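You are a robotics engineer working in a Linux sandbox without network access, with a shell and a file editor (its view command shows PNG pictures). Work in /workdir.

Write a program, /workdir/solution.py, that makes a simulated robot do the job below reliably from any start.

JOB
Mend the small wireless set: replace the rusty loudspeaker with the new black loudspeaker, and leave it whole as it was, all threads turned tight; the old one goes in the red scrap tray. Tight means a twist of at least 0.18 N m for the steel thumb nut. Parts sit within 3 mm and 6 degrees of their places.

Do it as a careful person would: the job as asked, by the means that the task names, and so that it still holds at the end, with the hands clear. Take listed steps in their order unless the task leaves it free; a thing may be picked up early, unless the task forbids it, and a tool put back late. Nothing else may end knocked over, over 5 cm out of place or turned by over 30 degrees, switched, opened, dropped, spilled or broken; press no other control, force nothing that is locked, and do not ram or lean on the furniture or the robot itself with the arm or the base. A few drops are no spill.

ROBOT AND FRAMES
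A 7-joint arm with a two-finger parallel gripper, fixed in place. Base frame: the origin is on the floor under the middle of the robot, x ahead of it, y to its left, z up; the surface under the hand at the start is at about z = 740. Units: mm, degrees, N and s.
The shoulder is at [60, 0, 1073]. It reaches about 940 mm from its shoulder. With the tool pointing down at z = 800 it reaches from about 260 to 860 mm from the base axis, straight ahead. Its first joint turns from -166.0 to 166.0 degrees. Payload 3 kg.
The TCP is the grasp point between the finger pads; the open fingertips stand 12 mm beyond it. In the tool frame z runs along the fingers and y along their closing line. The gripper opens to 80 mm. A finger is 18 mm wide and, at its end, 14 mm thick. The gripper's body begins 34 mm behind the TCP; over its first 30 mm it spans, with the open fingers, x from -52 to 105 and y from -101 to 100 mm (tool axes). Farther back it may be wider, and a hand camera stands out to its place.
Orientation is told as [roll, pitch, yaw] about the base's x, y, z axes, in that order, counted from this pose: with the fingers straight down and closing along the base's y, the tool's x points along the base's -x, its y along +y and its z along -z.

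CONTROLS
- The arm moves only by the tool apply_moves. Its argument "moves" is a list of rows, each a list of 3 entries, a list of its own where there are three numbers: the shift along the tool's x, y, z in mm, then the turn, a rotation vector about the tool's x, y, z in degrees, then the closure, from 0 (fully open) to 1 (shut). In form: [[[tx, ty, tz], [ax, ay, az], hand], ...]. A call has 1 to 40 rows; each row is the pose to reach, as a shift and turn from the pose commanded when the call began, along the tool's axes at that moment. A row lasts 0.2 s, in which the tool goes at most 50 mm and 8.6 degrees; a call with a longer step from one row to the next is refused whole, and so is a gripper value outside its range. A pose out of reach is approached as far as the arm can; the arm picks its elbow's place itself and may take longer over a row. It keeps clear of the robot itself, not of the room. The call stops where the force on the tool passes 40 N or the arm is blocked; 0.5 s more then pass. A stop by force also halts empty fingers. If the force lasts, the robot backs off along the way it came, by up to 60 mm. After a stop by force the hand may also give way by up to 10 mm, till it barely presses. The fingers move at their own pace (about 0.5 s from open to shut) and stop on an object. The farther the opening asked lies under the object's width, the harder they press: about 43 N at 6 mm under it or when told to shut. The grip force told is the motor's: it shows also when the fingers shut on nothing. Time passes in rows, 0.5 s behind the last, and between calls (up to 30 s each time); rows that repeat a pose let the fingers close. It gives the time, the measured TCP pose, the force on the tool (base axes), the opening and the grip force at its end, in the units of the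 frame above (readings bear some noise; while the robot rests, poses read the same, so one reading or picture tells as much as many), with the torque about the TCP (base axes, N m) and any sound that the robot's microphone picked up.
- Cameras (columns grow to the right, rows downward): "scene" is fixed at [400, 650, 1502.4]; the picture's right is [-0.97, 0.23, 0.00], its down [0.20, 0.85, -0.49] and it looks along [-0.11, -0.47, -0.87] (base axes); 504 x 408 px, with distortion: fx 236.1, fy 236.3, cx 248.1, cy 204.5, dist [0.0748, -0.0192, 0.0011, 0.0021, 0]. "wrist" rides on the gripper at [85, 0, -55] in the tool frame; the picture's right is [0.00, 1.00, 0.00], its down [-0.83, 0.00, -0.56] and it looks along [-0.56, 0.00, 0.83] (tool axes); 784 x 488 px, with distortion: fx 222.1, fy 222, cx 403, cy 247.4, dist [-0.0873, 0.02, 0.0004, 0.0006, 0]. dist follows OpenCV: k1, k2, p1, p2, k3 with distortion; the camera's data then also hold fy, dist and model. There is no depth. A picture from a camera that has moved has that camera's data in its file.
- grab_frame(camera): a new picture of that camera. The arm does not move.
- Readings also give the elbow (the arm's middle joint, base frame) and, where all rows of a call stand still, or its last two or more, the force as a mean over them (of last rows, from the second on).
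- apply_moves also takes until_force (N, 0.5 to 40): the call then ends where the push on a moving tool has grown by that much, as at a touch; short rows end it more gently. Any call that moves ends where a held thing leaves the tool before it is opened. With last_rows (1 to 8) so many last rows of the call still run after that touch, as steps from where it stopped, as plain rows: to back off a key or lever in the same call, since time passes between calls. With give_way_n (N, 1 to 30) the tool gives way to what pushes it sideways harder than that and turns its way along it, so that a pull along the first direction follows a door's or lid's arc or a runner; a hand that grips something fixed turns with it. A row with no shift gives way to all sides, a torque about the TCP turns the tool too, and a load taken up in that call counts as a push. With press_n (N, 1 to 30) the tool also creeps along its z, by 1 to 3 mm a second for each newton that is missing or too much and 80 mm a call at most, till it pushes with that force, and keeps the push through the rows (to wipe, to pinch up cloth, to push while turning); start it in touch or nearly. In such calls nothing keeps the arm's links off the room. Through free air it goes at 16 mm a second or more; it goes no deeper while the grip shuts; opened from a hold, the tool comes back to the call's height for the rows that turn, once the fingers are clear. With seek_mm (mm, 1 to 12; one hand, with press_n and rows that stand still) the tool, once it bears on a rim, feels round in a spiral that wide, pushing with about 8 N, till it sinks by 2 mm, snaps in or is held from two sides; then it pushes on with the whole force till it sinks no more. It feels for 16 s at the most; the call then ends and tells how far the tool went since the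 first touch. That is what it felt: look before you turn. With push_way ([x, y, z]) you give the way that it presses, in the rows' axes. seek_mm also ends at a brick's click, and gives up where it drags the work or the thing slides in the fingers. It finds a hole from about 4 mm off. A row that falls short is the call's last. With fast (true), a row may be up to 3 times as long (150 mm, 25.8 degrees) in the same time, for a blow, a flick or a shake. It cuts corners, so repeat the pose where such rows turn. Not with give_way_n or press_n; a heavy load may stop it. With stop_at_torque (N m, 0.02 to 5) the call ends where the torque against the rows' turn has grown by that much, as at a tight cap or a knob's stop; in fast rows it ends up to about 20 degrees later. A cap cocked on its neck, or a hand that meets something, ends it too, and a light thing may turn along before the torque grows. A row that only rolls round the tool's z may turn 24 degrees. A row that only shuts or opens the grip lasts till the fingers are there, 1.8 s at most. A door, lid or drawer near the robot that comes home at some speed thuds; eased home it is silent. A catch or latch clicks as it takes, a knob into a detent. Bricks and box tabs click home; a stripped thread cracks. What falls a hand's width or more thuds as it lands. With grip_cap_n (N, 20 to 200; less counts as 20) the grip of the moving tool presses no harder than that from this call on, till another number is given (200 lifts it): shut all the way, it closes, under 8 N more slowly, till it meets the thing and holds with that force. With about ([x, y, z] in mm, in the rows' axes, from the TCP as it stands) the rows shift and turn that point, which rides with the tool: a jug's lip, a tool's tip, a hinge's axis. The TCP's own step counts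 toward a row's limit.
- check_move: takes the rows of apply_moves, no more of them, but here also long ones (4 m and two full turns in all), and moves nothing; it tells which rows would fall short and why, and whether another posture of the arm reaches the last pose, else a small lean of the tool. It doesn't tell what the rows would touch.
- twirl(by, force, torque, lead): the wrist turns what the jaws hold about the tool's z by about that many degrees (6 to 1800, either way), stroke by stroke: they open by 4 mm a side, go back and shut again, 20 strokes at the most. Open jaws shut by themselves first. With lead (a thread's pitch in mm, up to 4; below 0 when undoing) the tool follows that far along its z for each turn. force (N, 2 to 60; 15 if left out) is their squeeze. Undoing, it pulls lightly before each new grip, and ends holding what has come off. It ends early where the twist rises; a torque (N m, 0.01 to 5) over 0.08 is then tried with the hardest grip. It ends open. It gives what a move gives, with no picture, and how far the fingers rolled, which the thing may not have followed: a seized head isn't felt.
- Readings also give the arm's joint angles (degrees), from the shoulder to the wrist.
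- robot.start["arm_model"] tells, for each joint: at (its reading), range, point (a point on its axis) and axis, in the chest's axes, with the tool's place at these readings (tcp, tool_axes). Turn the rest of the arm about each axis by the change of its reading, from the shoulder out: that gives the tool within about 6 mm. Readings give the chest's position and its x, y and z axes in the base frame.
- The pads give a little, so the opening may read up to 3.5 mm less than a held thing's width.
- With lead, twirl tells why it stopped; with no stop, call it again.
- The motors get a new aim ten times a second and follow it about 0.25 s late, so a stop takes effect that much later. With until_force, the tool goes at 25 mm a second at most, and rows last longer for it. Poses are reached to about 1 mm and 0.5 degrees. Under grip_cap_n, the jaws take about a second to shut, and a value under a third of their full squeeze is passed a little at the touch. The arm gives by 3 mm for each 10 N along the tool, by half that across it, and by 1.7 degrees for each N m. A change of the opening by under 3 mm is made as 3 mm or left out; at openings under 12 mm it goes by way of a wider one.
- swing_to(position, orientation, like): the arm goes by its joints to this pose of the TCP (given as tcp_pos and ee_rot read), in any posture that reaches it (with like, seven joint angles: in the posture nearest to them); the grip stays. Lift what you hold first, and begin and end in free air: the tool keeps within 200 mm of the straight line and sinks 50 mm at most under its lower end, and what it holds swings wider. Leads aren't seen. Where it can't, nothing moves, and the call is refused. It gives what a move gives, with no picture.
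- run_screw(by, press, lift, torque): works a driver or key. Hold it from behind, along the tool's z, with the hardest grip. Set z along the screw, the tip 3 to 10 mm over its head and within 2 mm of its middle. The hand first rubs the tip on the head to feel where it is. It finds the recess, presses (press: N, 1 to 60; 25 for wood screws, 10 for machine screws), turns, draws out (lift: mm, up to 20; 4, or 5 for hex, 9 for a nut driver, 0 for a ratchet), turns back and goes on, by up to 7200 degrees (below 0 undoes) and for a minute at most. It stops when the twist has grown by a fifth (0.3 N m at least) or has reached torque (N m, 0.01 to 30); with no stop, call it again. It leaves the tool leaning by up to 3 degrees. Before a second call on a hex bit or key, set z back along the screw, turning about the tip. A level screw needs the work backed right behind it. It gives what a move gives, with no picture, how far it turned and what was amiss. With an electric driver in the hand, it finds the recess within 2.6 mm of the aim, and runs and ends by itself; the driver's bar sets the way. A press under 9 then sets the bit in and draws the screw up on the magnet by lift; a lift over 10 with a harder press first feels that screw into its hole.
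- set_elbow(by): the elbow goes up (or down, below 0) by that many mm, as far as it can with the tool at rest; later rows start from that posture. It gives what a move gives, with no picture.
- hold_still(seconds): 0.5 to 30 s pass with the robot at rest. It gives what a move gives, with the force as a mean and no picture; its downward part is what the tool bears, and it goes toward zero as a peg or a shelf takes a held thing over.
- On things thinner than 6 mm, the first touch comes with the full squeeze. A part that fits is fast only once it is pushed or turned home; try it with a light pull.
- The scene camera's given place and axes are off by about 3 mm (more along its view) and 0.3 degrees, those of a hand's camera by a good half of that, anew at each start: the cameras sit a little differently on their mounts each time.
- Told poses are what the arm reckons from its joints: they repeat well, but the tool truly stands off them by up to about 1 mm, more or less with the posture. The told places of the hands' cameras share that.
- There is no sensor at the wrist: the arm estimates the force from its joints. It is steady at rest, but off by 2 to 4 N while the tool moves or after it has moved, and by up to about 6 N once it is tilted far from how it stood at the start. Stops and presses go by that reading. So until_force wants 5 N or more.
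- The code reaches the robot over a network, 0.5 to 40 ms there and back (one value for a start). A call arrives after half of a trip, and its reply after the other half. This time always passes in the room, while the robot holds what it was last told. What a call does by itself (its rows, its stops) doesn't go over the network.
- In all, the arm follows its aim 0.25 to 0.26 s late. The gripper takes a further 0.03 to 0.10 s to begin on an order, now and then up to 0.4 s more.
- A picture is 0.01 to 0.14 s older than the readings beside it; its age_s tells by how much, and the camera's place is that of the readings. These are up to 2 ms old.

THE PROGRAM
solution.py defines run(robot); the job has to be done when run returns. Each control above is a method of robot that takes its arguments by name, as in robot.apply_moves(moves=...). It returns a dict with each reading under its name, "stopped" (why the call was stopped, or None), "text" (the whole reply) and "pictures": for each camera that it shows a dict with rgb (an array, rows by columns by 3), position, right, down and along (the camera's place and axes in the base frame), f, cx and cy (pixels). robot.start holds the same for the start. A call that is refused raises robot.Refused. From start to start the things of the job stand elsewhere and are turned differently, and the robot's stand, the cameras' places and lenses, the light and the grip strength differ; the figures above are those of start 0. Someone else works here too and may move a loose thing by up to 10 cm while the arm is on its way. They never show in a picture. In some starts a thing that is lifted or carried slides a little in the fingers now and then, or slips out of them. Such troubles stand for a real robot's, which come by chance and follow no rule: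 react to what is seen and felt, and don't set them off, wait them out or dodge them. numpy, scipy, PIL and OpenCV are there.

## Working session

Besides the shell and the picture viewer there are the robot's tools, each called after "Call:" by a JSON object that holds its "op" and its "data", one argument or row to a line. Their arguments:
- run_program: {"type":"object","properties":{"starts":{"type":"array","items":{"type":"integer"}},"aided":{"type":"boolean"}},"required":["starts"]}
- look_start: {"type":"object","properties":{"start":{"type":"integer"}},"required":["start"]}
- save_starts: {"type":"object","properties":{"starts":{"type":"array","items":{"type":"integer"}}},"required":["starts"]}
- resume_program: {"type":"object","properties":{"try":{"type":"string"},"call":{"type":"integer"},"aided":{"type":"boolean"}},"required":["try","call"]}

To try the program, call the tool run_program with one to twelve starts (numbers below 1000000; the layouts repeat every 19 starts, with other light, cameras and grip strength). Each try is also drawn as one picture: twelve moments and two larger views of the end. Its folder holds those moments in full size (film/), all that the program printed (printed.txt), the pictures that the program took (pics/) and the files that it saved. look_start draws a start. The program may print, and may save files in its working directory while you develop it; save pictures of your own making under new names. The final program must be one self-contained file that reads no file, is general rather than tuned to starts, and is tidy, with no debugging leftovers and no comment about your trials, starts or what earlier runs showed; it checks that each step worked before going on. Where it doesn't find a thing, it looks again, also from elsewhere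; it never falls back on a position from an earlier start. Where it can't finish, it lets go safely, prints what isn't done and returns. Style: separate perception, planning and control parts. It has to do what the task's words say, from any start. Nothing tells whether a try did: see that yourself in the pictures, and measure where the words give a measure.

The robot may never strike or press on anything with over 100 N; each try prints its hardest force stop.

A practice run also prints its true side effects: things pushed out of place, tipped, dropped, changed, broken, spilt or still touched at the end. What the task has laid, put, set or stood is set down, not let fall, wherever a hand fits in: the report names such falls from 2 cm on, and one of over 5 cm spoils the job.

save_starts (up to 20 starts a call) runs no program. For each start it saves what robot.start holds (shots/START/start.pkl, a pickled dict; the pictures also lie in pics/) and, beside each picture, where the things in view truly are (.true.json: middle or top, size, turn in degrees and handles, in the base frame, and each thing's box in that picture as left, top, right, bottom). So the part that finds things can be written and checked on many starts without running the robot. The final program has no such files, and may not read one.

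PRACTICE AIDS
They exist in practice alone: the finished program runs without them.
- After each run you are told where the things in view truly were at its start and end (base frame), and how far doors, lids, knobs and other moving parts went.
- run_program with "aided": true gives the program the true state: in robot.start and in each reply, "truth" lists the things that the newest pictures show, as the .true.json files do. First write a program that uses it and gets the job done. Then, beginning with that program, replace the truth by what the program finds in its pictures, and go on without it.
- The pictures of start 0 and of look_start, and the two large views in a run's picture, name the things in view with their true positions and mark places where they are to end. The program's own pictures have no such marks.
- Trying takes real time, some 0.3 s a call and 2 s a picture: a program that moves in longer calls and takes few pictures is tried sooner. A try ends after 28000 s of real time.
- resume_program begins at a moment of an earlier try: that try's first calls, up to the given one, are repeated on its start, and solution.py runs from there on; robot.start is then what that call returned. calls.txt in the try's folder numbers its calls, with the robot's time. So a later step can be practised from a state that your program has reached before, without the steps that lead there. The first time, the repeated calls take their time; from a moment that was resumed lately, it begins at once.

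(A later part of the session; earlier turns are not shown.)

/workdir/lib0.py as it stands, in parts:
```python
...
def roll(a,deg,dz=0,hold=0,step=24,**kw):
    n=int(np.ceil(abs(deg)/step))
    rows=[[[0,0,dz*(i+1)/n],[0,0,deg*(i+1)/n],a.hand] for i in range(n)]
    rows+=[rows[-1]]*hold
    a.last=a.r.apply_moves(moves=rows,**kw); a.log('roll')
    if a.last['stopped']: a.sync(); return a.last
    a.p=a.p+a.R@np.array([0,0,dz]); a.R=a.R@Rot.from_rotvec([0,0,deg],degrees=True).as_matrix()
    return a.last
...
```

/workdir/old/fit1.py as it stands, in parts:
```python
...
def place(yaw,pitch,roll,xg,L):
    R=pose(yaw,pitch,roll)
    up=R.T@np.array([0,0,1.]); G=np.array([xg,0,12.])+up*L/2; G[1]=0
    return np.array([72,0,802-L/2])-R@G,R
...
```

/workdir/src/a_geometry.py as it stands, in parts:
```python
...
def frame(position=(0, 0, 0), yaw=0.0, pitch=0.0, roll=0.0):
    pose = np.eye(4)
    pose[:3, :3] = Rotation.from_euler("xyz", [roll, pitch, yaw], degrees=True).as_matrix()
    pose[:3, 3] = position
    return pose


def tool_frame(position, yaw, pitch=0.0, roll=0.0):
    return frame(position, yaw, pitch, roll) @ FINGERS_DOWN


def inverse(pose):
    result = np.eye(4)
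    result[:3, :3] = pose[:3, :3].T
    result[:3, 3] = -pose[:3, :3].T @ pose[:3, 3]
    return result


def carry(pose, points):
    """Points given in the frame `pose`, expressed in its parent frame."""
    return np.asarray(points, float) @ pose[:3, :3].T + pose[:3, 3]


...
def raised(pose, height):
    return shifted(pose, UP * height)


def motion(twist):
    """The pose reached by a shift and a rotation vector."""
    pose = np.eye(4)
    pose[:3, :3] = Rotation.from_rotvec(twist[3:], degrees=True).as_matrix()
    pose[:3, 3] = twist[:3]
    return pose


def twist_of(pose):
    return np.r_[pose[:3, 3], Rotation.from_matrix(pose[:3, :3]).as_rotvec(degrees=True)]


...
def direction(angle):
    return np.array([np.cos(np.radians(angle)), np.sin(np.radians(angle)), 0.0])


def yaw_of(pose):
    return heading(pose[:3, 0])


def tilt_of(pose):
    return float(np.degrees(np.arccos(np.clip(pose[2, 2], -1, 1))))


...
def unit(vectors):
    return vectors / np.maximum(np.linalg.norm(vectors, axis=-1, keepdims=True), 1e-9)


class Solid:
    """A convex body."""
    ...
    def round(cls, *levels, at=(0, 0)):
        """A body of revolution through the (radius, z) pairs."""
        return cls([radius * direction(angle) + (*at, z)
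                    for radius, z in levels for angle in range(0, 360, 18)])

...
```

View /workdir/v/a.png

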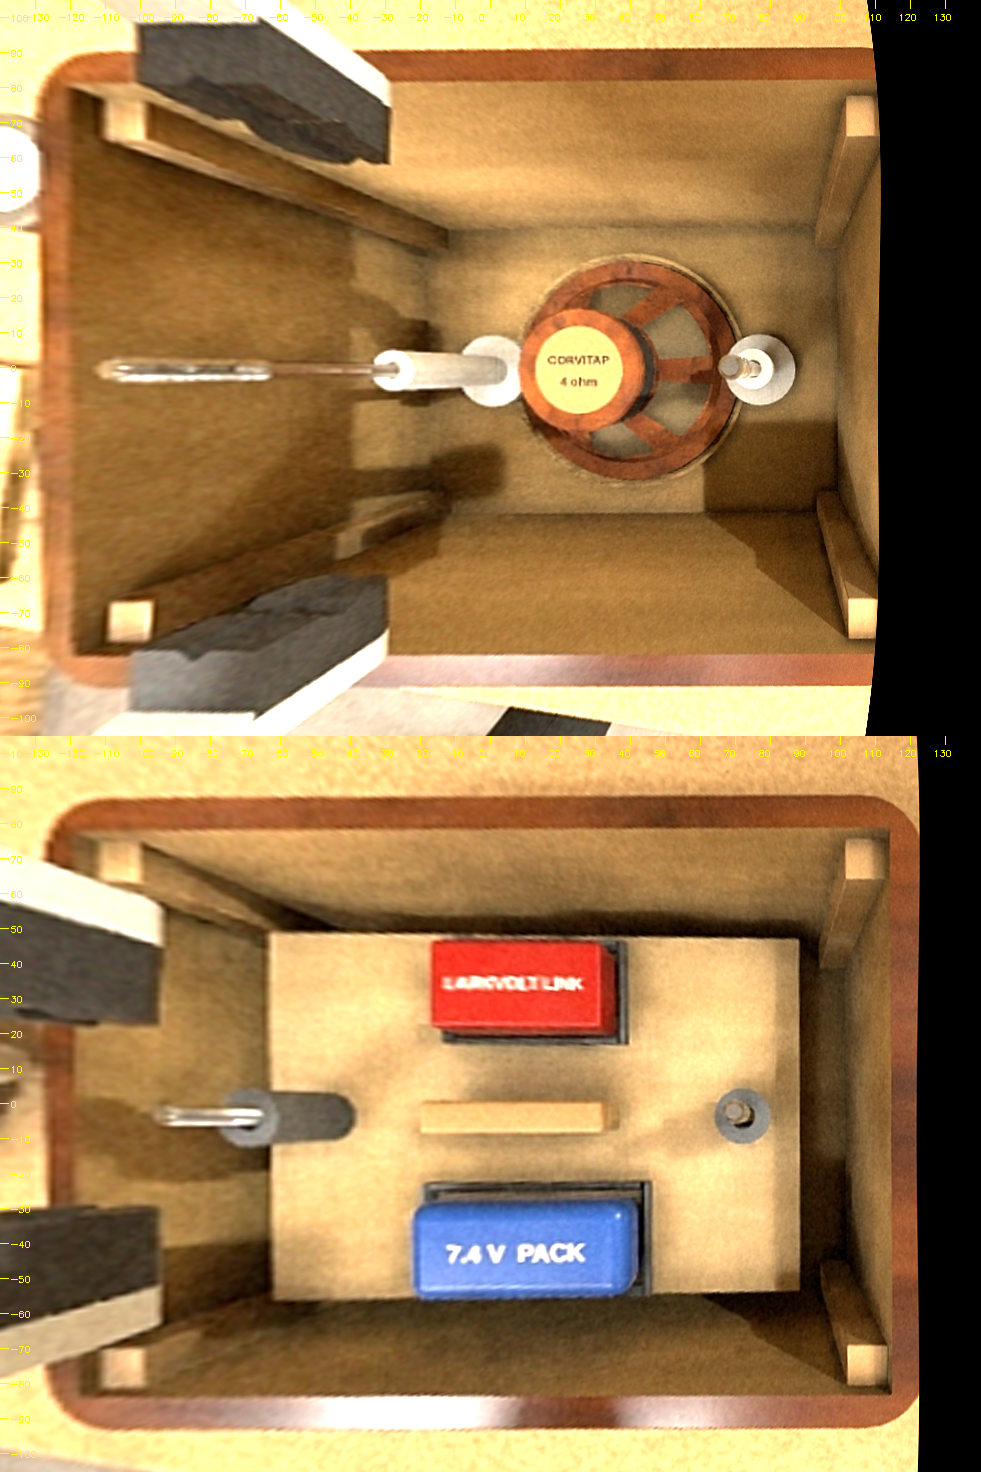

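```bash
cd /workdir; cat > src/b_shapes.py <<'E'
# =============================================================================
# Shapes: the parts of the set and the hand
# =============================================================================

TABLE = 740.0                # height of the bench top
STUD_U = 72.0                # the two studs stand at +-STUD_U along the cabinet
STUD_TOP = 116.0             # heights over the table ...
RIM_TOP = 101.0
SEATS = {"speaker": 10.0, "clamp": 14.0, "shelf": 62.0, "cover": 96.0, "nut": 100.0}


class Shape:
    """A thing's solids, the edges that show in a picture and spots of known colour.

    The origin is in the middle of its foot.  `inside` tells whether the inside of
    an outline is brighter (+1) or darker (-1) than the outside; 0 is unknown.
    """

    def __init__(self, name, symmetry=360.0):
        self.name = name
        self.symmetry = symmetry        # turn after which it looks the same; 0 if round
        self.solids = []
        self.edges = np.empty((0, 10))  # point, tangent, way to the brighter side, spacing
        self.flanks = []                # side outlines of round bodies: foot, top, radius
        self.spots = []                 # colour name, point

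    def line(self, start, end, inside=0, spacing=4.0):
        start, end = np.array(start, float), np.array(end, float)
        length = np.linalg.norm(end - start)
        count = max(1, round(length / spacing))
        tangent = (end - start) / length
        rows = [np.r_[start + (end - start) * (k + 0.5) / count, tangent,
                      inside * np.cross(UP, tangent), length / count] for k in range(count)]
        self.edges = np.vstack([self.edges, rows])

    def ring(self, radius, z, at=(0, 0), inside=0, arc=(0, 360)):
        sweep = arc[1] - arc[0]
        count = max(2, round(np.clip(radius * 2.5, 20, 80) * sweep / 360))
        angles = arc[0] + sweep * (np.arange(count) + 0.5) / count
        rows = [np.r_[radius * direction(a) + (*at, z), direction(a + 90), -inside * direction(a),
                      radius * np.radians(sweep) / count] for a in angles]
        self.edges = np.vstack([self.edges, rows])

    def rectangle(self, half_x, half_y, z, at=(0, 0), inside=0, margin=1.5, spacing=4.0):
        """The four sides, ending `margin` short of the corners."""
        corners = np.array([(half_x, -half_y, z), (half_x, half_y, z),
                            (-half_x, half_y, z), (-half_x, -half_y, z)]) + (*at, 0)
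        for start, end in zip(corners, np.roll(corners, -1, axis=0)):
            inset = unit(end - start) * margin
            self.line(start + inset, end - inset, inside, spacing)

    def cylinder(self, radius, foot, top, at=(0, 0), flanks=True):
        self.solids.append(Solid.round((radius, foot), (radius, top), at=at))
        if flanks:
            self.flanks.append((np.array([*at, foot]), np.array([*at, top]), radius))

    def paint(self, colour, points):
        self.spots += [(colour, np.array(point, float)) for point in points]

    def laid(self, name, pose):
        """The same thing resting in another attitude."""
        other = Shape(name)
        turn = pose[:3, :3].T
        other.solids = [Solid(carry(pose, solid.corners)) for solid in self.solids]
        other.edges = np.c_[carry(pose, self.edges[:, :3]), self.edges[:, 3:6] @ turn,
                            self.edges[:, 6:9] @ turn, self.edges[:, 9]]
        other.flanks = [(carry(pose, a), carry(pose, b), radius) for a, b, radius in self.flanks]
        other.spots = [(colour, carry(pose, point)) for colour, point in self.spots]
        return other

    def outline(self, eye):
        """The edge rows that the thing itself does not hide from the eye."""
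        rows = [self.edges]
        for foot, top, radius in self.flanks:
            length = np.linalg.norm(top - foot)
            axis = (top - foot) / length
            toward = (eye - foot) - axis * ((eye - foot) @ axis)
            share = radius / np.linalg.norm(toward)
            if share < 0.8:
                toward = unit(toward)
                count = max(2, round(length / 2.5))
                for side in (-1, 1):
                    out = share * toward + side * np.sqrt(1 - share ** 2) * np.cross(axis, toward)
                    rows.append([np.r_[foot + axis * along + radius * out, axis, 0, 0, 0, length / count]
                                 for along in np.linspace(1, length - 1, count)])
        rows = np.vstack(rows)
        return rows[~self.hides(eye, rows[:, :3], -0.3)]

    def hides(self, eye, points, grow):
        hidden = np.zeros(len(points), bool)
        for solid in self.solids:
            hidden |= solid.hides(eye, points, grow)
        return hidden

    def distance(self, points):
        return np.min([solid.distance(points) for solid in self.solids], axis=0)

    @property
    def corners(self):
        return np.vstack([solid.corners for solid in self.solids])


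def around(radius, z, count=8, at=(0, 0)):
    return [radius * direction(360 * k / count) + (*at, z) for k in range(count)]


def grid(xs, ys, z):
    return [(x, y, z) for x in xs for y in ys]


def cabinet_shape(D={}):
    shape = Shape("cabinet", symmetry=180)
    outer_u, outer_v, corner = D.get('ou',124.5), D.get('ov',89.5), D.get('cr',20.0)
    inner_u, inner_v = D.get('iu',115.0), D.get('iv',80.0)
    top = D.get('top',RIM_TOP)
    shape.rectangle(outer_u, outer_v, top, margin=corner, spacing=5)
    shape.rectangle(inner_u, inner_v, top, margin=4, spacing=5)
    for side in (-1, 1):
        shape.solids += [Solid.box((side * inner_u, side * outer_u), (-inner_v, inner_v), (0, top)),
                         Solid.box((-inner_u, inner_u), (side * inner_v, side * outer_v), (0, top))]
        shape.cylinder(3.0, 10, STUD_TOP, at=(side * STUD_U, 0), flanks=False)
        shape.flanks.append((np.array([side * STUD_U, 0, RIM_TOP]), np.array([side * STUD_U, 0, STUD_TOP - 1]), 3.0))
    for angle in (0, 90, 180, 270):
        sign = np.sign(direction(angle + 45)[:2])
        shape.ring(corner, top, at=sign * (outer_u - corner, outer_v - corner), arc=(angle, angle + 90))
    return shape


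def cover_shape(D={}):
    shape = Shape("cover", symmetry=180)
    shape.solids.append(Solid.box((-113.5, 113.5), (-78.5, 78.5), (0, 4)))
    shape.cylinder(11.0, 4, 23, flanks=False)
    for u in np.arange(-6, 7) * D.get('pitch',15.1):
        for v in (-D.get('v',48), D.get('v',48)):
            shape.rectangle(D.get('w',2.5), D.get('l',18), 4, at=(u, v), inside=-1, margin=1.5, spacing=8)
    if D.get('out'): shape.rectangle(D.get('hu',113.5), D.get('hv',78.5), 4)
    if D.get('knob'): shape.ring(D.get('kr',11), D.get('kz',23), inside=1)
    return shape


def nut_shape(D={}):
    shape = Shape("nut", symmetry=0)
    shape.cylinder(D.get('r',13.0), D.get('z0',5), D.get('z1',15))
    shape.cylinder(7.0, 0, 5, flanks=False)
    shape.ring(D.get('r',13.0), D.get('z1',15))
    shape.ring(D.get('r',13.0), D.get('z0',5))
    if D.get('hole',1): shape.ring(D.get('h',3.2), D.get('z1',15), inside=-1)
    return shape


def clamp_shape(D={}):
    shape = Shape("clamp", symmetry=0)
    t=D.get('t',3.0)
    shape.cylinder(D.get('R',19.0), 0, t, flanks=False)
    shape.cylinder(D.get('r',8.0), t, 48)
    shape.ring(D.get('R',19.0), t)
    shape.ring(D.get('R',19.0), 0)
    shape.ring(D.get('r',8.0), 48)
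    shape.ring(D.get('h',4.0), 48, inside=-1)
    return shape


def shelf_shape(D={}):
    shape = Shape("shelf")
    shape.solids += [Solid.box((-92, 92), (-64, 64), (0, 4)),
                     Solid.box((-28, 28), (-5, 5), (4, 30)),
                     Solid.box((-38, 38), (-61, -25), (4, 22)),
                     Solid.box((-32, 32), (27, 59), (4, 20))]
    shape.rectangle(D.get('hu',92), D.get('hv',64), 4)
    shape.rectangle(D.get('fu',28), D.get('fv',5), D.get('fz',30))
    for side in (-1, 1):
        at = (side * D.get('su',STUD_U), 0)
        shape.cylinder(D.get('r',9.0), 4, 34, at=at)
        shape.ring(D.get('r',9.0), 34, at=at)
        shape.ring(D.get('r',9.0), 4, at=at, inside=-1)
        shape.ring(D.get('h',4.0), 34, at=at, inside=-1)
    return shape


def speaker_shape(D={}):
    shape = Shape("speaker", symmetry=0)
    shape.cylinder(60.0, 0, 4, flanks=False)
    shape.solids.append(Solid.round((50, 4), (24, 30)))
    shape.cylinder(27.0, 30, 48)
    shape.ring(D.get('R',60.0), D.get('t',4))
    shape.ring(D.get('r',27.0), 48)
    shape.ring(D.get('l',18.75), 48, inside=1)
    return shape


def tray_shape(D={}):
    shape = Shape("tray", symmetry=90)
    shape.solids.append(Solid.box((-80, 80), (-80, 80), (0, 28)))
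    shape.rectangle(D.get('h',80), D.get('h',80), 28, margin=12)
    return shape


def hand_shape(width):
    """The hand in the tool frame, with the fingers `width` apart."""
    shape = Shape("hand")
    for side in (-1, 1):
        for levels in (((9, 0, 14.5, 12), (9.5, 0, 15, -6)), ((9, 3, 15, -6), (12, 10, 26.5, -24), (12, 0, 26.5, -34))):
            shape.solids.append(Solid([(x, side * (width / 2 + y), z) for half, inner, outer, z in levels
                                       for x in (-half, half) for y in (inner, outer)]))
    shape.solids += [
        Solid([(i * x, j * y, z) for x, y, z in ((16, 95, -33.6), (18.3, 99, -37), (19.5, 103, -44), (31.6, 103, -100))
               for i in (-1, 1) for j in (-1, 1)]),
        Solid.box((-52, -20), (-17, 17), (-83, -44))]
    return shape


E
cat > src/c_vision.py <<'E'
# =============================================================================
# Perception
# =============================================================================

class Lens:
    """A pinhole camera with OpenCV's distortion."""

    def __init__(self, picture):
        self.focus = np.array([picture["f"], picture.get("fy", picture["f"])], float)
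        self.centre = np.array([picture["cx"], picture["cy"]], float)
        self.distortion = np.array(picture.get("dist", np.zeros(5)), float)
        self.size = np.array(picture["rgb"].shape[1::-1])

    def project(self, points):
        """Pixels of points in the camera's frame; those behind it land far outside."""
        flat = points[..., :2] / np.maximum(points[..., 2:], 1e-3)
        x, y = np.moveaxis(np.clip(flat, -4, 4), -1, 0)
        k1, k2, p1, p2, k3 = self.distortion
        square = x * x + y * y
        scale = 1 + square * (k1 + square * (k2 + square * k3))
        bent = np.stack([x * scale + 2 * p1 * x * y + p2 * (square + 2 * x * x),
                         y * scale + 2 * p2 * x * y + p1 * (square + 2 * y * y)], axis=-1)
        return np.where(points[..., 2:] > 1, bent * self.focus + self.centre, -1e4)

    def shows(self, pixels, border=4):
        return np.all((pixels > border) & (pixels < self.size - 1 - border), axis=-1)


def camera_pose(picture):
    pose = np.eye(4)
    axes = np.array([picture["right"], picture["down"], picture["along"]], float).T
    pose[:3, :3] = Rotation.from_matrix(axes).as_matrix()
    pose[:3, 3] = picture["position"]
    return pose


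class View:
    """One picture, the camera's pose and the things known to stand in its way."""

    def __init__(self, picture, camera, tool=None, blockers=()):
        self.image = np.asarray(picture["rgb"], np.float32)
        self.lens = Lens(picture)
        self.camera = camera
        self.tool = tool
        self.blockers = list(blockers)      # (shape, pose) pairs

    @property
    def eye(self):
        return self.camera[:3, 3]

    def project(self, points):
        return self.lens.project(carry(inverse(self.camera), points))

    def sample(self, pixels):
        pixels = pixels.astype(np.float32)
        return cv2.remap(self.image, pixels[..., 0], pixels[..., 1], cv2.INTER_LINEAR,
                         borderMode=cv2.BORDER_REPLICATE)

    def sees(self, points, others=(), grow=1.5):
        seen = self.lens.shows(self.project(points))
        for shape, pose in (*self.blockers, *others):
            local = inverse(pose)
            seen[seen] = ~shape.hides(carry(local, self.eye), carry(local, points[seen]), grow)
        return seen


class Trace:
    """A shape's edge points in one view, paired with the picture's nearest edges."""

    def __init__(self, view, shape, pose, reach, others):
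        rows = shape.outline(carry(inverse(pose), view.eye))
        rows = rows[view.sees(carry(pose, rows[:, :3]), others)]
        self.points = rows[:, :3]
        pixels = view.project(carry(pose, self.points))
        ahead = view.project(carry(pose, self.points + rows[:, 3:6] * 0.2)) - pixels
        brighter = view.project(carry(pose, self.points + rows[:, 6:9] * 0.2)) - pixels
        self.weight = np.minimum(np.linalg.norm(ahead, axis=1) / 0.2 * rows[:, 9], 6.0)
        along = unit(ahead)
        self.normals = along[:, ::-1] * (1, -1)
        self.found = pixels
        self.contrast = np.zeros(len(rows))
        if len(rows):
            self._match(view, pixels, along, np.sign((brighter * self.normals).sum(axis=1)), reach)

    def _match(self, view, pixels, along, polarity, reach):
        steps = np.arange(-reach - 1.5, reach + 1.6, 0.5)
        across = pixels[:, None] + self.normals[:, None] * steps[:, None]
        profile = np.mean([view.sample(across + along[:, None] * k) for k in (-2, -1, 0, 1, 2)], axis=0)
        slope = (profile[:, 3:] + profile[:, 2:-1] - profile[:, 1:-2] - profile[:, :-3]) / 2
        steps = steps[:-3] + 0.75
        steep = np.linalg.norm(slope, axis=2) * (slope.sum(axis=2) * polarity[:, None] >= 0)
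        before, middle, after = steep[:, :-2], steep[:, 1:-1], steep[:, 2:]
        level = np.linalg.norm(profile[:, 2:-3], axis=2) + 30
        contrast = middle / level * ((middle >= before) & (middle > after))
        best = np.argmax(np.sqrt(contrast) * np.exp(-0.5 * (steps[1:-1] / reach) ** 2), axis=1)
        pick = np.arange(len(pixels)), best
        bend = np.minimum(before[pick] - 2 * middle[pick] + after[pick], -1e-6)
        offset = steps[1:-1][best] + np.clip(0.25 * (before[pick] - after[pick]) / bend, -0.25, 0.25)
        self.found = pixels + self.normals * offset[:, None]
        self.contrast = contrast[pick]

    @property
    def trust(self):
        return np.clip((self.contrast - 0.012) / 0.04, 0, 1)

    def misses(self, lens, to_camera):
        """Pixels by which each edge point misses its edge in the picture."""
        return ((lens.project(carry(to_camera, self.points)) - self.found) * self.normals).sum(axis=1)


def align(views, shape, place, spread, others=(), reaches=(6, 4, 2.5, 1.5, 1.5), start=None):
    """Fit parameters so that the shape's edges meet those in the pictures.

    `place(parameters, view)` gives the shape's pose.  `spread` is how far each
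    parameter may be from zero (0 fixes it).  Returns the parameters, the share of
    the visible outline that was found, and the outline's length in pixels.
    """
    spread = np.asarray(spread, float)
    free = np.flatnonzero(spread)
    values = np.zeros(len(spread)) if start is None else np.array(start, float)
    for reach in reaches:
        traces = [Trace(view, shape, place(values, view), reach, others) for view in views]
        weight = np.concatenate([trace.weight for trace in traces])
        trust = np.concatenate([trace.trust for trace in traces])

        def misses(parameters):
            return np.concatenate([trace.misses(view.lens, inverse(view.camera) @ place(parameters, view))
                                   for trace, view in zip(traces, views)])

        if weight.sum() < 10:
            return values, 0.0, 0.0
        miss = misses(values)
        slopes = np.array([(misses(values + 0.01 * np.eye(len(values))[k]) - miss) / 0.01 for k in free]).T
        step = np.zeros(len(free))
        for _ in range(4):
            rest = miss + slopes @ step
            pull = 0.4 * weight * trust / (1 + (rest / (0.3 * reach)) ** 2)
            step = -np.linalg.solve(slopes.T * pull @ slopes + np.diag(spread[free] ** -2),
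                                    slopes.T @ (pull * miss) + values[free] / spread[free] ** 2)
        values[free] += step
    support = weight * trust * np.exp(-0.5 * ((miss + slopes @ step) / 0.7) ** 2)
    return values, float(support.sum() / weight.sum()), float(weight.sum())


E
cat > dev.py <<'E'
import json,pickle,glob,sys,time
exec(''.join(open(f).read() for f in sorted(glob.glob('/workdir/src/[a-d]_*.py'))))
np.set_printoptions(suppress=True, precision=2, linewidth=200)
def loadpic(path):
    c=json.load(open(path[:-4]+'.json')); c['rgb']=cv2.imread(path)[...,::-1].copy(); return c
_st=pickle.load(open('/workdir/shots/14/start.pkl','rb'))
M14=inverse(tool_frame(_st['tcp_pos'],*_st['ee_rot'][::-1]))@camera_pose(_st['pictures']['wrist'])
def old(name,width=80,fix=np.zeros(6)):
    r,n=name.split('/'); p=loadpic(f'/workdir/runs/{r}_start14/pics/{n}_wrist.png'); cam=camera_pose(p); tool=cam@inverse(M14)
    return View(p,cam@motion(fix),tool,[(hand_shape(width),tool)])
def draw(view,items,others=(),sc=2,crop=True,gain=1.3,pad=25,size=None):
    P=[]
    for shape,pose in items:
        t=Trace(view,shape,pose,1.5,others); px=view.project(carry(pose,t.points)); m=t.misses(view.lens,inverse(view.camera)@pose)
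        P+=[(p,(0,255,0) if abs(e)<.7 and tr>.5 else (0,0,255)) for p,e,tr in zip(px,m,t.trust)]
    im=np.clip(view.image[...,::-1]*gain,0,255).astype(np.uint8); lo=np.zeros(2,int); hi=view.lens.size
    if crop and P:
        A=np.array([p for p,_ in P]); lo=np.maximum(A.min(0)-pad,0).astype(int); hi=np.minimum(A.max(0)+pad,hi).astype(int)
    if size: sc=min(size/(hi-lo))
    im=cv2.resize(im[lo[1]:hi[1],lo[0]:hi[0]],None,fx=sc,fy=sc,interpolation=cv2.INTER_CUBIC)
    for p,c in P: cv2.circle(im,tuple((((p-lo+.5)*sc-.5)*8).astype(int)),8,c,-1,cv2.LINE_AA,3)
    return im
def sheet(ims,cols=2,out='/workdir/v/a.png'):
    H=max(i.shape[0] for i in ims); W=max(i.shape[1] for i in ims)
    ims=[cv2.copyMakeBorder(i,0,H-i.shape[0]+3,0,W-i.shape[1]+3,0) for i in ims]
    while len(ims)%cols: ims.append(ims[0]*0)
    cv2.imwrite(out,np.vstack([np.hstack(ims[r:r+cols]) for r in range(0,len(ims),cols)]))
def dims(make,D,keys,obs,spread=(5,5,0,0,0,5),it=4,mount=None):
    """obs: list of (views,pose,others). joint fit of dims and poses (and mount)."""
    D=dict(D); obs=[list(o) for o in obs]; spread=np.array(spread,float); fr=np.flatnonzero(spread)
    from scipy.optimize import least_squares
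    fix=np.zeros(6)
    for reach in [5,3,2]+[1.5]*it:
        sh=make(D); T=[]
        for k,(views,pose,others) in enumerate(obs):
            for v in views:
                t=Trace(v,sh,pose,reach,others); eye=carry(inverse(pose),v.eye)
                G=[]
                for key in keys:
                    s2=make({**D,key:D[key]+1e-3}); hid=Shape.hides; Shape.hides=lambda s,e,p,g:np.zeros(len(p),bool)
                    a=sh.outline(eye)[:,:3]; b=s2.outline(eye)[:,:3]; Shape.hides=hid
                    if len(a)!=len(b): G.append(t.points*0); continue
                    idx=np.argmin(np.linalg.norm(t.points[:,None]-a[None],axis=2),1); G.append((b-a)[idx]/1e-3)
                T.append((k,v,t,np.array(G).reshape(len(keys),len(t.points),3)))
        n=len(keys)
        def f(x):
            r=[]
            for k,v,t,G in T:
                tw=np.zeros(6); tw[fr]=x[n+6+k*len(fr):n+6+(k+1)*len(fr)]
                P=carry(inverse(v.camera@motion(x[n:n+6] if mount else np.zeros(6)))@obs[k][1]@motion(tw),t.points+np.tensordot(x[:n],G,1))
                r.append(((v.lens.project(P)-t.found)*t.normals).sum(1)*np.sqrt(t.trust*t.weight/6))
            return np.concatenate(r+[x*0.01])
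        s=least_squares(f,np.zeros(n+6+len(fr)*len(obs)),loss='cauchy',f_scale=.25*reach); x=s.x
        for i,key in enumerate(keys): D[key]+=x[i]
        for k in range(len(obs)):
            tw=np.zeros(6); tw[fr]=x[n+6+k*len(fr):n+6+(k+1)*len(fr)]; obs[k][1]=obs[k][1]@motion(tw)
        if mount:
            for v in {id(v):v for _,v,_,_ in T}.values(): v.camera=v.camera@motion(x[n:n+6])
            fix=twist_of(motion(fix)@motion(x[n:n+6]))
    print({k:round(float(D[k]),2) for k in keys},'med',round(np.median(abs(s.fun)),3),'fix',fix if mount else '')
    for o in obs: print('   ',o[1][:3,3],round(yaw_of(o[1]),2),round(tilt_of(o[1]),2))
    return D,[o[1] for o in obs],fix
E
cat > t1.py <<'E'
from dev import *
V=[old(f'002/{n}') for n in('002','004','006','009','021')]
for v in V: v.camera=v.camera@motion([0,0,4,0,0,0])
pose=frame((661,-213,836),-81)
nuts=[(nut_shape(),pose@frame((s*72,0,4))) for s in(-1,1)]+[(cabinet_shape(),raised(pose,-96))]
D,P,fix=dims(cover_shape,dict(pitch=15.1,v=48,w=2.5,l=18),['pitch','v','w','l'],[(V,pose,nuts)],mount=True)
print(twist_of(inverse(M14)@inverse(V[0].tool)@V[0].camera), (inverse(V[0].tool)@V[0].camera)[:3,3])
D2,P2,_=dims(cover_shape,dict(D,out=1,hu=113.5,hv=78.5,knob=1,kr=11,kz=23),['hu','hv','kr','kz'],[(V,P[0],nuts)])
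dims(nut_shape,dict(hole=0,r=13,z0=5,z1=15),['r','z0','z1'],[(V,nuts[0][1],[]),(V,nuts[1][1],[])],spread=(5,5,0,0,0,0))
sheet([draw(v,[(cover_shape(D2),P2[0])],nuts,size=780) for v in V[1:]])
E
python3 t1.py
```

```text
{'pitch': 15.05, 'v': 48.04, 'w': 2.48, 'l': 18.01} med 0.097 fix [-3.69 -1.78  0.84  0.07  0.02 -0.08]
    [ 660.64 -217.79  836.  ] -80.73 0.0
[-3.69 -1.78  4.84  0.07  0.02 -0.08] [ 84.05  -4.29 -50.65]
{'hu': 113.47, 'hv': 78.5, 'kr': 11.08, 'kz': 19.21} med 0.114 fix 
    [ 660.52 -217.81  836.  ] -80.73 0.0
{'r': 13.0, 'z0': 6.06, 'z1': 14.94} med 0.195 fix 
    [ 648.96 -146.52  840.  ] -81.0 0.0
    [ 672.7  -286.93  840.  ] -81.0 0.0
```

View /workdir/v/a.png

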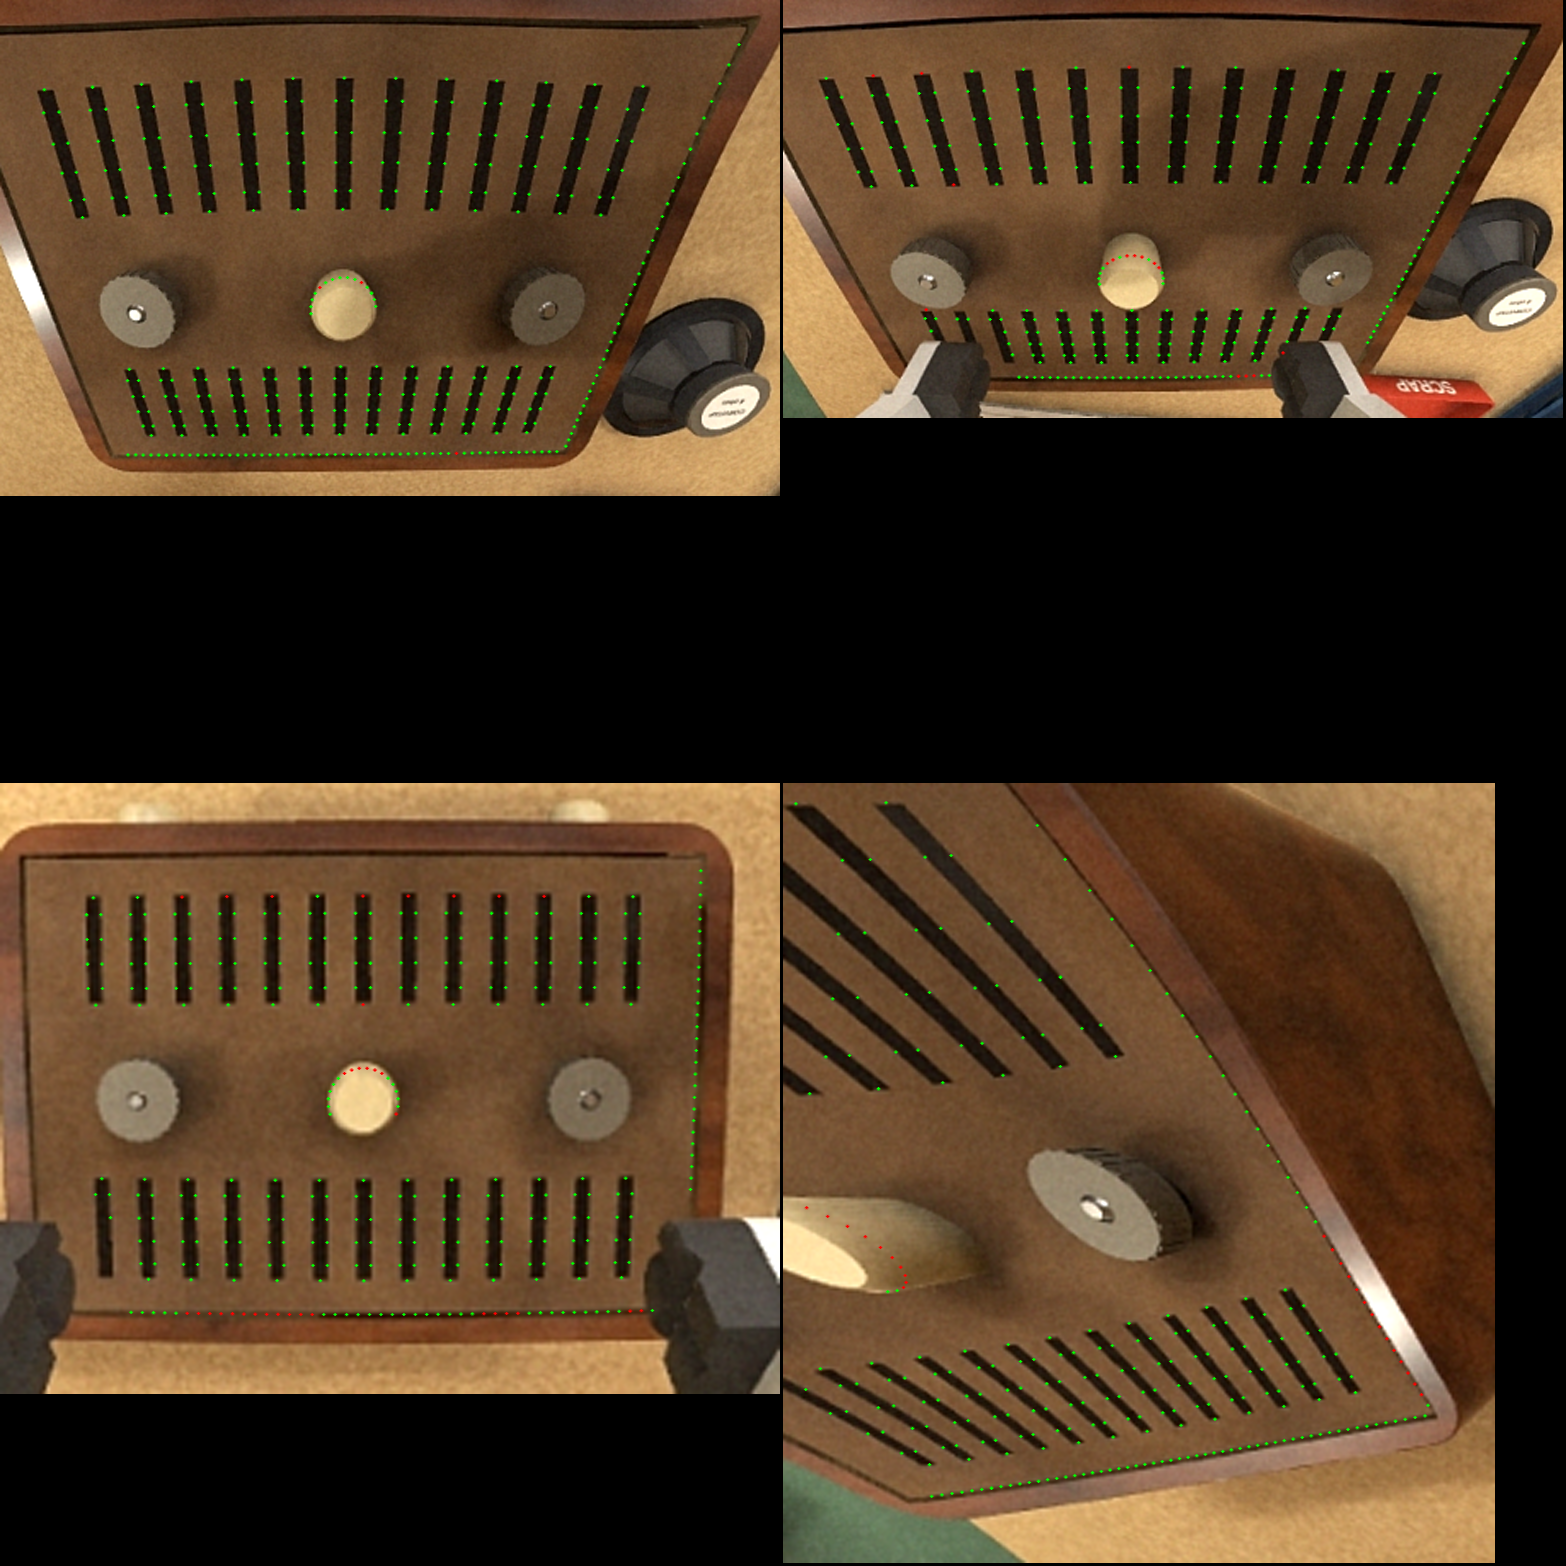

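```bash
cd /workdir; cat > t1.py <<'E'
from dev import *
FIX=np.array([-1,-1.78,4.84,0.07,0.02,-0.08])
pose=frame((661,-213,740),-81)
obs=[([old(n,w,FIX)],pose,[]) for n,w in(('002/004',80),('002/006',80),('002/009',80),('010/150',80),('010/156',28),('007/119',80))]
D,P,_=dims(cabinet_shape,dict(ou=124.5,ov=89.5,cr=20,iu=115,iv=80,top=101),['ou','ov','cr','iu','iv','top'],obs)
ims=[draw(o[0][0],[(cabinet_shape(D),p)],size=600,gain=1.6) for o,p in zip(obs,P)]
sheet(ims,3)
E
python3 t1.py; grep -a -n "clamp\|shelf" runs/012_start14/printed.txt | head -40 | cut -c1-200
```

```text
{'ou': 123.23, 'ov': 88.56, 'cr': 20.0, 'iu': 114.16, 'iv': 78.75, 'top': 102.01} med 0.193 fix 
    [ 660.98 -215.18  740.  ] -80.72 0.0
    [ 659.   -215.59  740.  ] -80.72 0.0
    [ 658.29 -216.48  740.  ] -80.75 0.0
    [ 662.04 -214.79  740.  ] -80.6 0.0
    [ 659.09 -215.45  740.  ] -80.61 0.0
    [ 662.87 -214.39  740.  ] -80.44 0.0
2:CHECK {'stopped': None, 'text': 'would fall short: row 1 (row 1: the arm is stretched; short by 89.0 mm and 0.0 degrees; no clear posture reaches the last pose from here)', 'would fall short': 'row 
3:CHECK {'stopped': None, 'text': 'would fall short: row 1 (row 1: the arm is stretched; short by 13.0 mm and 1.0 degrees; no clear posture reaches the last pose from here)', 'would fall short': 'row 
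4:CHECK {'stopped': None, 'text': 'every row is in reach', 'every row is in reach': '', 'truth': [{'name': 'midget radio cabinet', 'centre': [650.0, -213.0, 798.0], 'size': [249.0, 194.0, 116.0], 'yaw
5:CHECK {'stopped': None, 'text': 'every row is in reach', 'every row is in reach': '', 'truth': [{'name': 'midget radio cabinet', 'centre': [650.0, -213.0, 798.0], 'size': [249.0, 194.0, 116.0], 'yaw
9:    white speaker clamp [[543.0, 46.0, 753.0], [38.0, 38.0, 48.0], -90.0, 104, [725.0, 781.0]]
10:    white speaker clamp [[557.0, 89.0, 764.0], [38.0, 38.0, 48.0], -69.0, 0, [740.0, 788.0]]
11:    plywood shelf [[541.0, 231.0, 757.0], [184.0, 128.0, 34.0], -90.0, 0, [740.0, 774.0]]
23:    white speaker clamp [[543.0, 46.0, 753.0], [38.0, 38.0, 48.0], -90.0, 104, [725.0, 781.0]]
24:    white speaker clamp [[557.0, 89.0, 764.0], [38.0, 38.0, 48.0], -69.0, 0, [740.0, 788.0]]
25:    plywood shelf [[541.0, 231.0, 757.0], [184.0, 128.0, 34.0], -90.0, 0, [740.0, 774.0]]
40:    white speaker clamp [[543.0, 46.0, 753.0], [38.0, 38.0, 48.0], -90.0, 104, [725.0, 781.0]]
41:    white speaker clamp [[557.0, 89.0, 764.0], [38.0, 38.0, 48.0], -69.0, 0, [740.0, 788.0]]
42:    plywood shelf [[541.0, 231.0, 757.0], [184.0, 128.0, 34.0], -90.0, 0, [740.0, 774.0]]
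57:    white speaker clamp [[543.0, 46.0, 753.0], [38.0, 38.0, 48.0], -90.0, 104, [725.0, 781.0]]
58:    white speaker clamp [[557.0, 89.0, 764.0], [38.0, 38.0, 48.0], -69.0, 0, [740.0, 788.0]]
59:    plywood shelf [[541.0, 231.0, 757.0], [184.0, 128.0, 34.0], -90.0, 0, [740.0, 774.0]]
76:    white speaker clamp [[543.0, 46.0, 753.0], [38.0, 38.0, 48.0], -90.0, 104, [725.0, 781.0]]
77:    white speaker clamp [[603.0, 55.0, 764.0], [38.0, 38.0, 48.0], -70.0, 0, [740.0, 788.0]]
78:    plywood shelf [[541.0, 231.0, 757.0], [184.0, 128.0, 34.0], -90.0, 0, [740.0, 774.0]]
88:    white speaker clamp [[543.0, 46.0, 753.0], [38.0, 38.0, 48.0], -90.0, 104, [725.0, 781.0]]
89:    white speaker clamp [[603.0, 55.0, 764.0], [38.0, 38.0, 48.0], -70.0, 0, [740.0, 788.0]]
90:    plywood shelf [[541.0, 231.0, 757.0], [184.0, 128.0, 34.0], -90.0, 0, [740.0, 774.0]]
178:    white speaker clamp [[543.0, 46.0, 753.0], [38.0, 38.0, 48.0], -90.0, 104, [725.0, 781.0]]
179:    white speaker clamp [[603.0, 55.0, 764.0], [38.0, 38.0, 48.0], -70.0, 0, [740.0, 788.0]]
180:    plywood shelf [[541.0, 231.0, 757.0], [184.0, 128.0, 34.0], -90.0, 0, [740.0, 774.0]]
194:    white speaker clamp [[543.0, 46.0, 753.0], [38.0, 38.0, 48.0], -90.0, 104, [725.0, 781.0]]
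195:    white speaker clamp [[603.0, 55.0, 764.0], [38.0, 38.0, 48.0], -70.0, 0, [740.0, 788.0]]
196:    plywood shelf [[541.0, 231.0, 757.0], [184.0, 128.0, 34.0], -90.0, 0, [740.0, 774.0]]
207:    white speaker clamp [[543.0, 46.0, 753.0], [38.0, 38.0, 48.0], -90.0, 104, [725.0, 781.0]]
208:    white speaker clamp [[603.0, 55.0, 764.0], [38.0, 38.0, 48.0], -70.0, 0, [740.0, 788.0]]
209:    plywood shelf [[541.0, 231.0, 757.0], [184.0, 128.0, 34.0], -90.0, 0, [740.0, 774.0]]
226:    white speaker clamp [[543.0, 46.0, 753.0], [38.0, 38.0, 48.0], -90.0, 104, [725.0, 781.0]]
227:    white speaker clamp [[603.0, 55.0, 764.0], [38.0, 38.0, 48.0], -70.0, 0, [740.0, 788.0]]
228:    plywood shelf [[541.0, 231.0, 757.0], [184.0, 128.0, 34.0], -90.0, 0, [740.0, 774.0]]
238:    white speaker clamp [[543.0, 46.0, 753.0], [38.0, 38.0, 48.0], -90.0, 104, [725.0, 781.0]]
239:    white speaker clamp [[603.0, 55.0, 764.0], [38.0, 38.0, 48.0], -70.0, 0, [740.0, 788.0]]
240:    plywood shelf [[541.0, 231.0, 757.0], [184.0, 128.0, 34.0], -90.0, 0, [740.0, 774.0]]
255:    white speaker clamp [[543.0, 46.0, 753.0], [38.0, 38.0, 48.0], -90.0, 104, [725.0, 781.0]]
256:    white speaker clamp [[603.0, 55.0, 764.0], [38.0, 38.0, 48.0], -70.0, 0, [740.0, 788.0]]
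257:    plywood shelf [[541.0, 231.0, 757.0], [184.0, 128.0, 34.0], -90.0, 0, [740.0, 774.0]]
```

View /workdir/v/a.png

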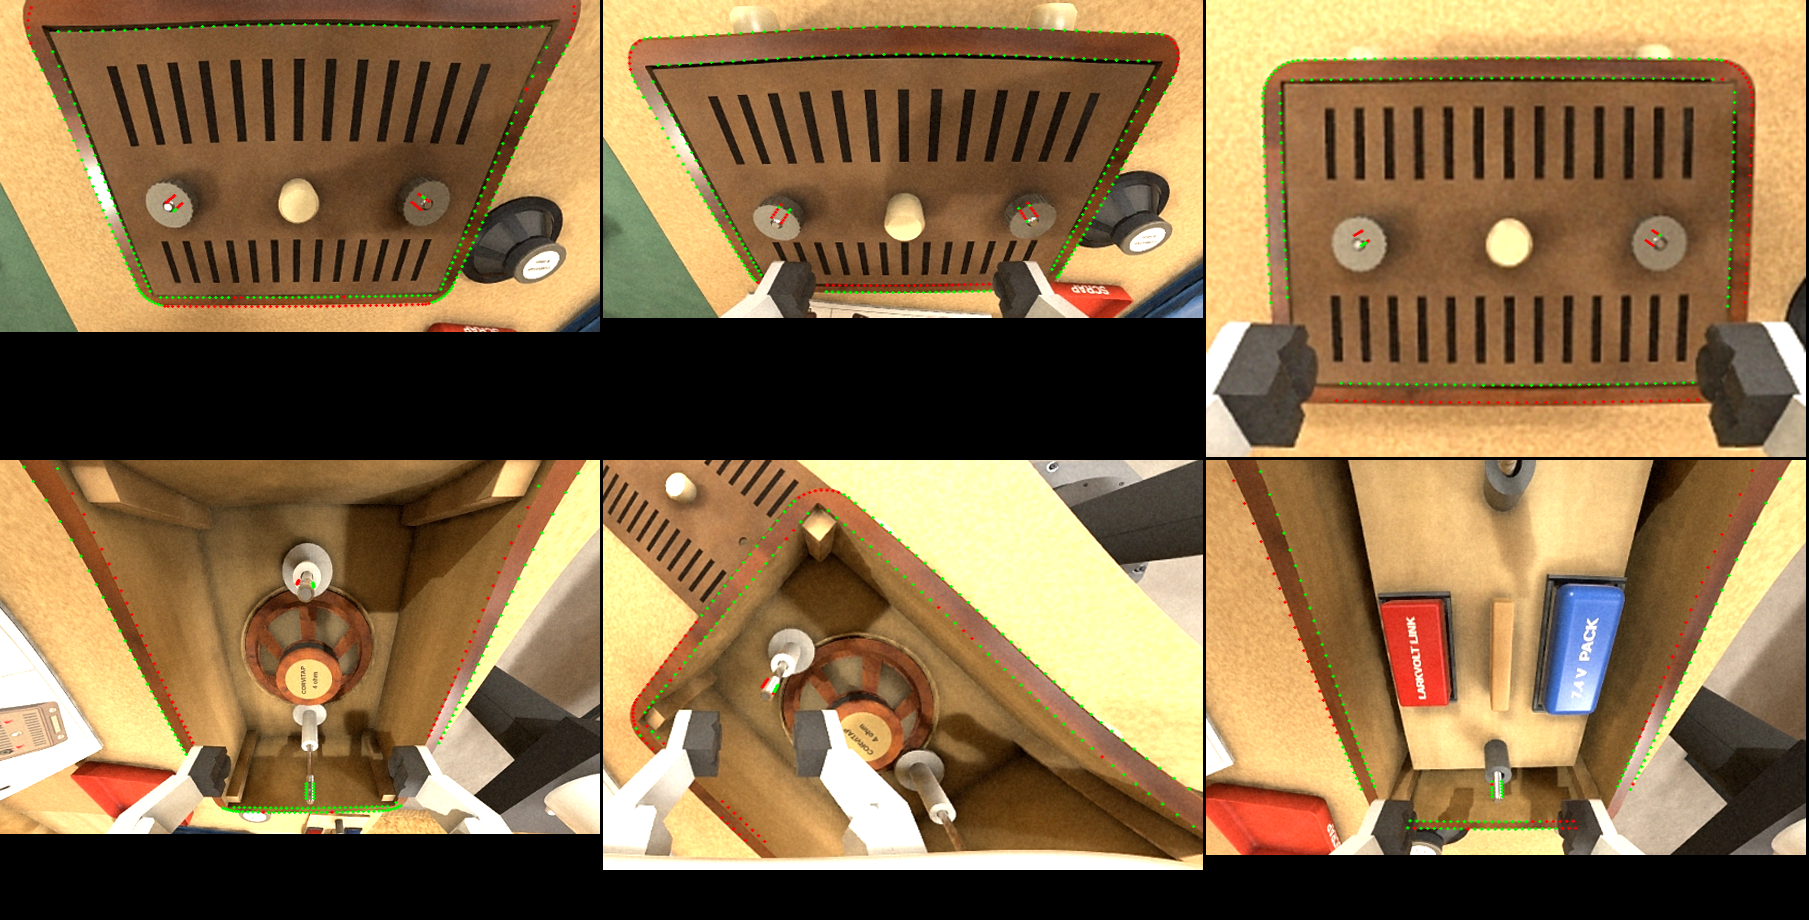

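```bash
cd /workdir; cat > t1.py <<'E'
from dev import *
FIX=np.array([-1,-1.78,4.84,0.07,0.02,-0.08])
def pre(v,sh,p,sp=(5,5,0,0,0,5),others=()):
    x,s,n=align([v],sh,lambda x,_:p@motion(x),sp,others,reaches=(9,6,4,2,1.5)); return p@motion(x)
ims=[]
obs=[]
for n,w,p in(('012/248',28,frame((541,231,740),-90)),('014/622',22,frame((661,-216,802),-81)),('007/119',80,frame((661,-213,802),-81)),('014/530',0,frame((541,231,740),-90))):
    v=old(n,w,FIX); obs.append(([v],pre(v,shelf_shape(),p),[]))
D,P,_=dims(shelf_shape,dict(hu=92,hv=64,fu=28,fv=5,fz=30,su=72,r=9,h=4),['hu','hv','fu','fv','fz','su','r','h'],obs)
ims+=[draw(o[0][0],[(shelf_shape(D),p)],size=450) for o,p in zip(obs,P)]
obs=[]
for n,w,p in(('012/248',28,frame((557,89,740),-90)),('012/339',28,frame((603,55,740),-81)),('010/150',80,frame((672.5,-284.5,754),-81)),('010/156',28,frame((672.5,-284.5,754),-81))):
    v=old(n,w,FIX); obs.append(([v],pre(v,clamp_shape(),p,(5,5,0,0,0,0)),[]))
D,P,_=dims(clamp_shape,dict(t=3.01,R=19.01,r=8.01,h=4),['t','R','r','h'],obs,spread=(5,5,0,0,0,0))
ims+=[draw(o[0][0],[(clamp_shape(D),p)],size=450,gain=1,pad=10) for o,p in zip(obs,P)]
obs=[]
for n,w,p in(('002/021',80,frame((707,63,740),-90)),('002/024',80,frame((707,63,740),-81)),('010/150',80,frame((661,-213,750),-81))):
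    v=old(n,w,FIX); obs.append(([v],pre(v,speaker_shape(),p,(5,5,0,0,0,0)),[]))
D,P,_=dims(speaker_shape,dict(t=4,R=60,r=27,l=18.75),['t','R','r','l'],obs,spread=(5,5,0,0,0,0))
ims+=[draw(o[0][0],[(speaker_shape(D),p)],size=450,gain=1.5,pad=10) for o,p in zip(obs,P)]
v=old('012/226',72,FIX); p=pre(v,tray_shape(),frame((926,112,740),0)); print(p[:3,3]); ims.append(draw(v,[(tray_shape(),p)],size=450))
sheet(ims,4)
E
python3 t1.py
```

```text
{'hu': 93.33, 'hv': 64.68, 'fu': 27.08, 'fv': 4.14, 'fz': 24.48, 'su': 73.46, 'r': 9.0, 'h': 3.69} med 0.183 fix 
    [539.51 231.53 740.  ] -89.81 0.0
    [ 658.15 -211.31  802.  ] -80.79 0.0
    [ 661.75 -212.71  802.  ] -80.8 0.0
    [539.75 231.16 740.  ] -89.73 0.0
{'t': 3.6, 'R': 19.15, 'r': 8.02, 'h': 3.49} med 0.081 fix 
    [555.48  87.37 740.  ] -90.0 0.0
    [604.65  53.03 740.  ] -81.0 0.0
    [ 673.77 -284.57  754.  ] -81.0 0.0
    [ 672.57 -285.44  754.  ] -81.0 0.0
{'t': 4.68, 'R': 59.7, 'r': 25.72, 'l': 17.94} med 0.156 fix 
    [705.29  60.53 740.  ] -90.0 0.0
    [705.33  60.67 740.  ] -81.0 0.0
    [ 662.03 -213.76  750.  ] -81.0 0.0
[927.28 112.4  740.  ]
```

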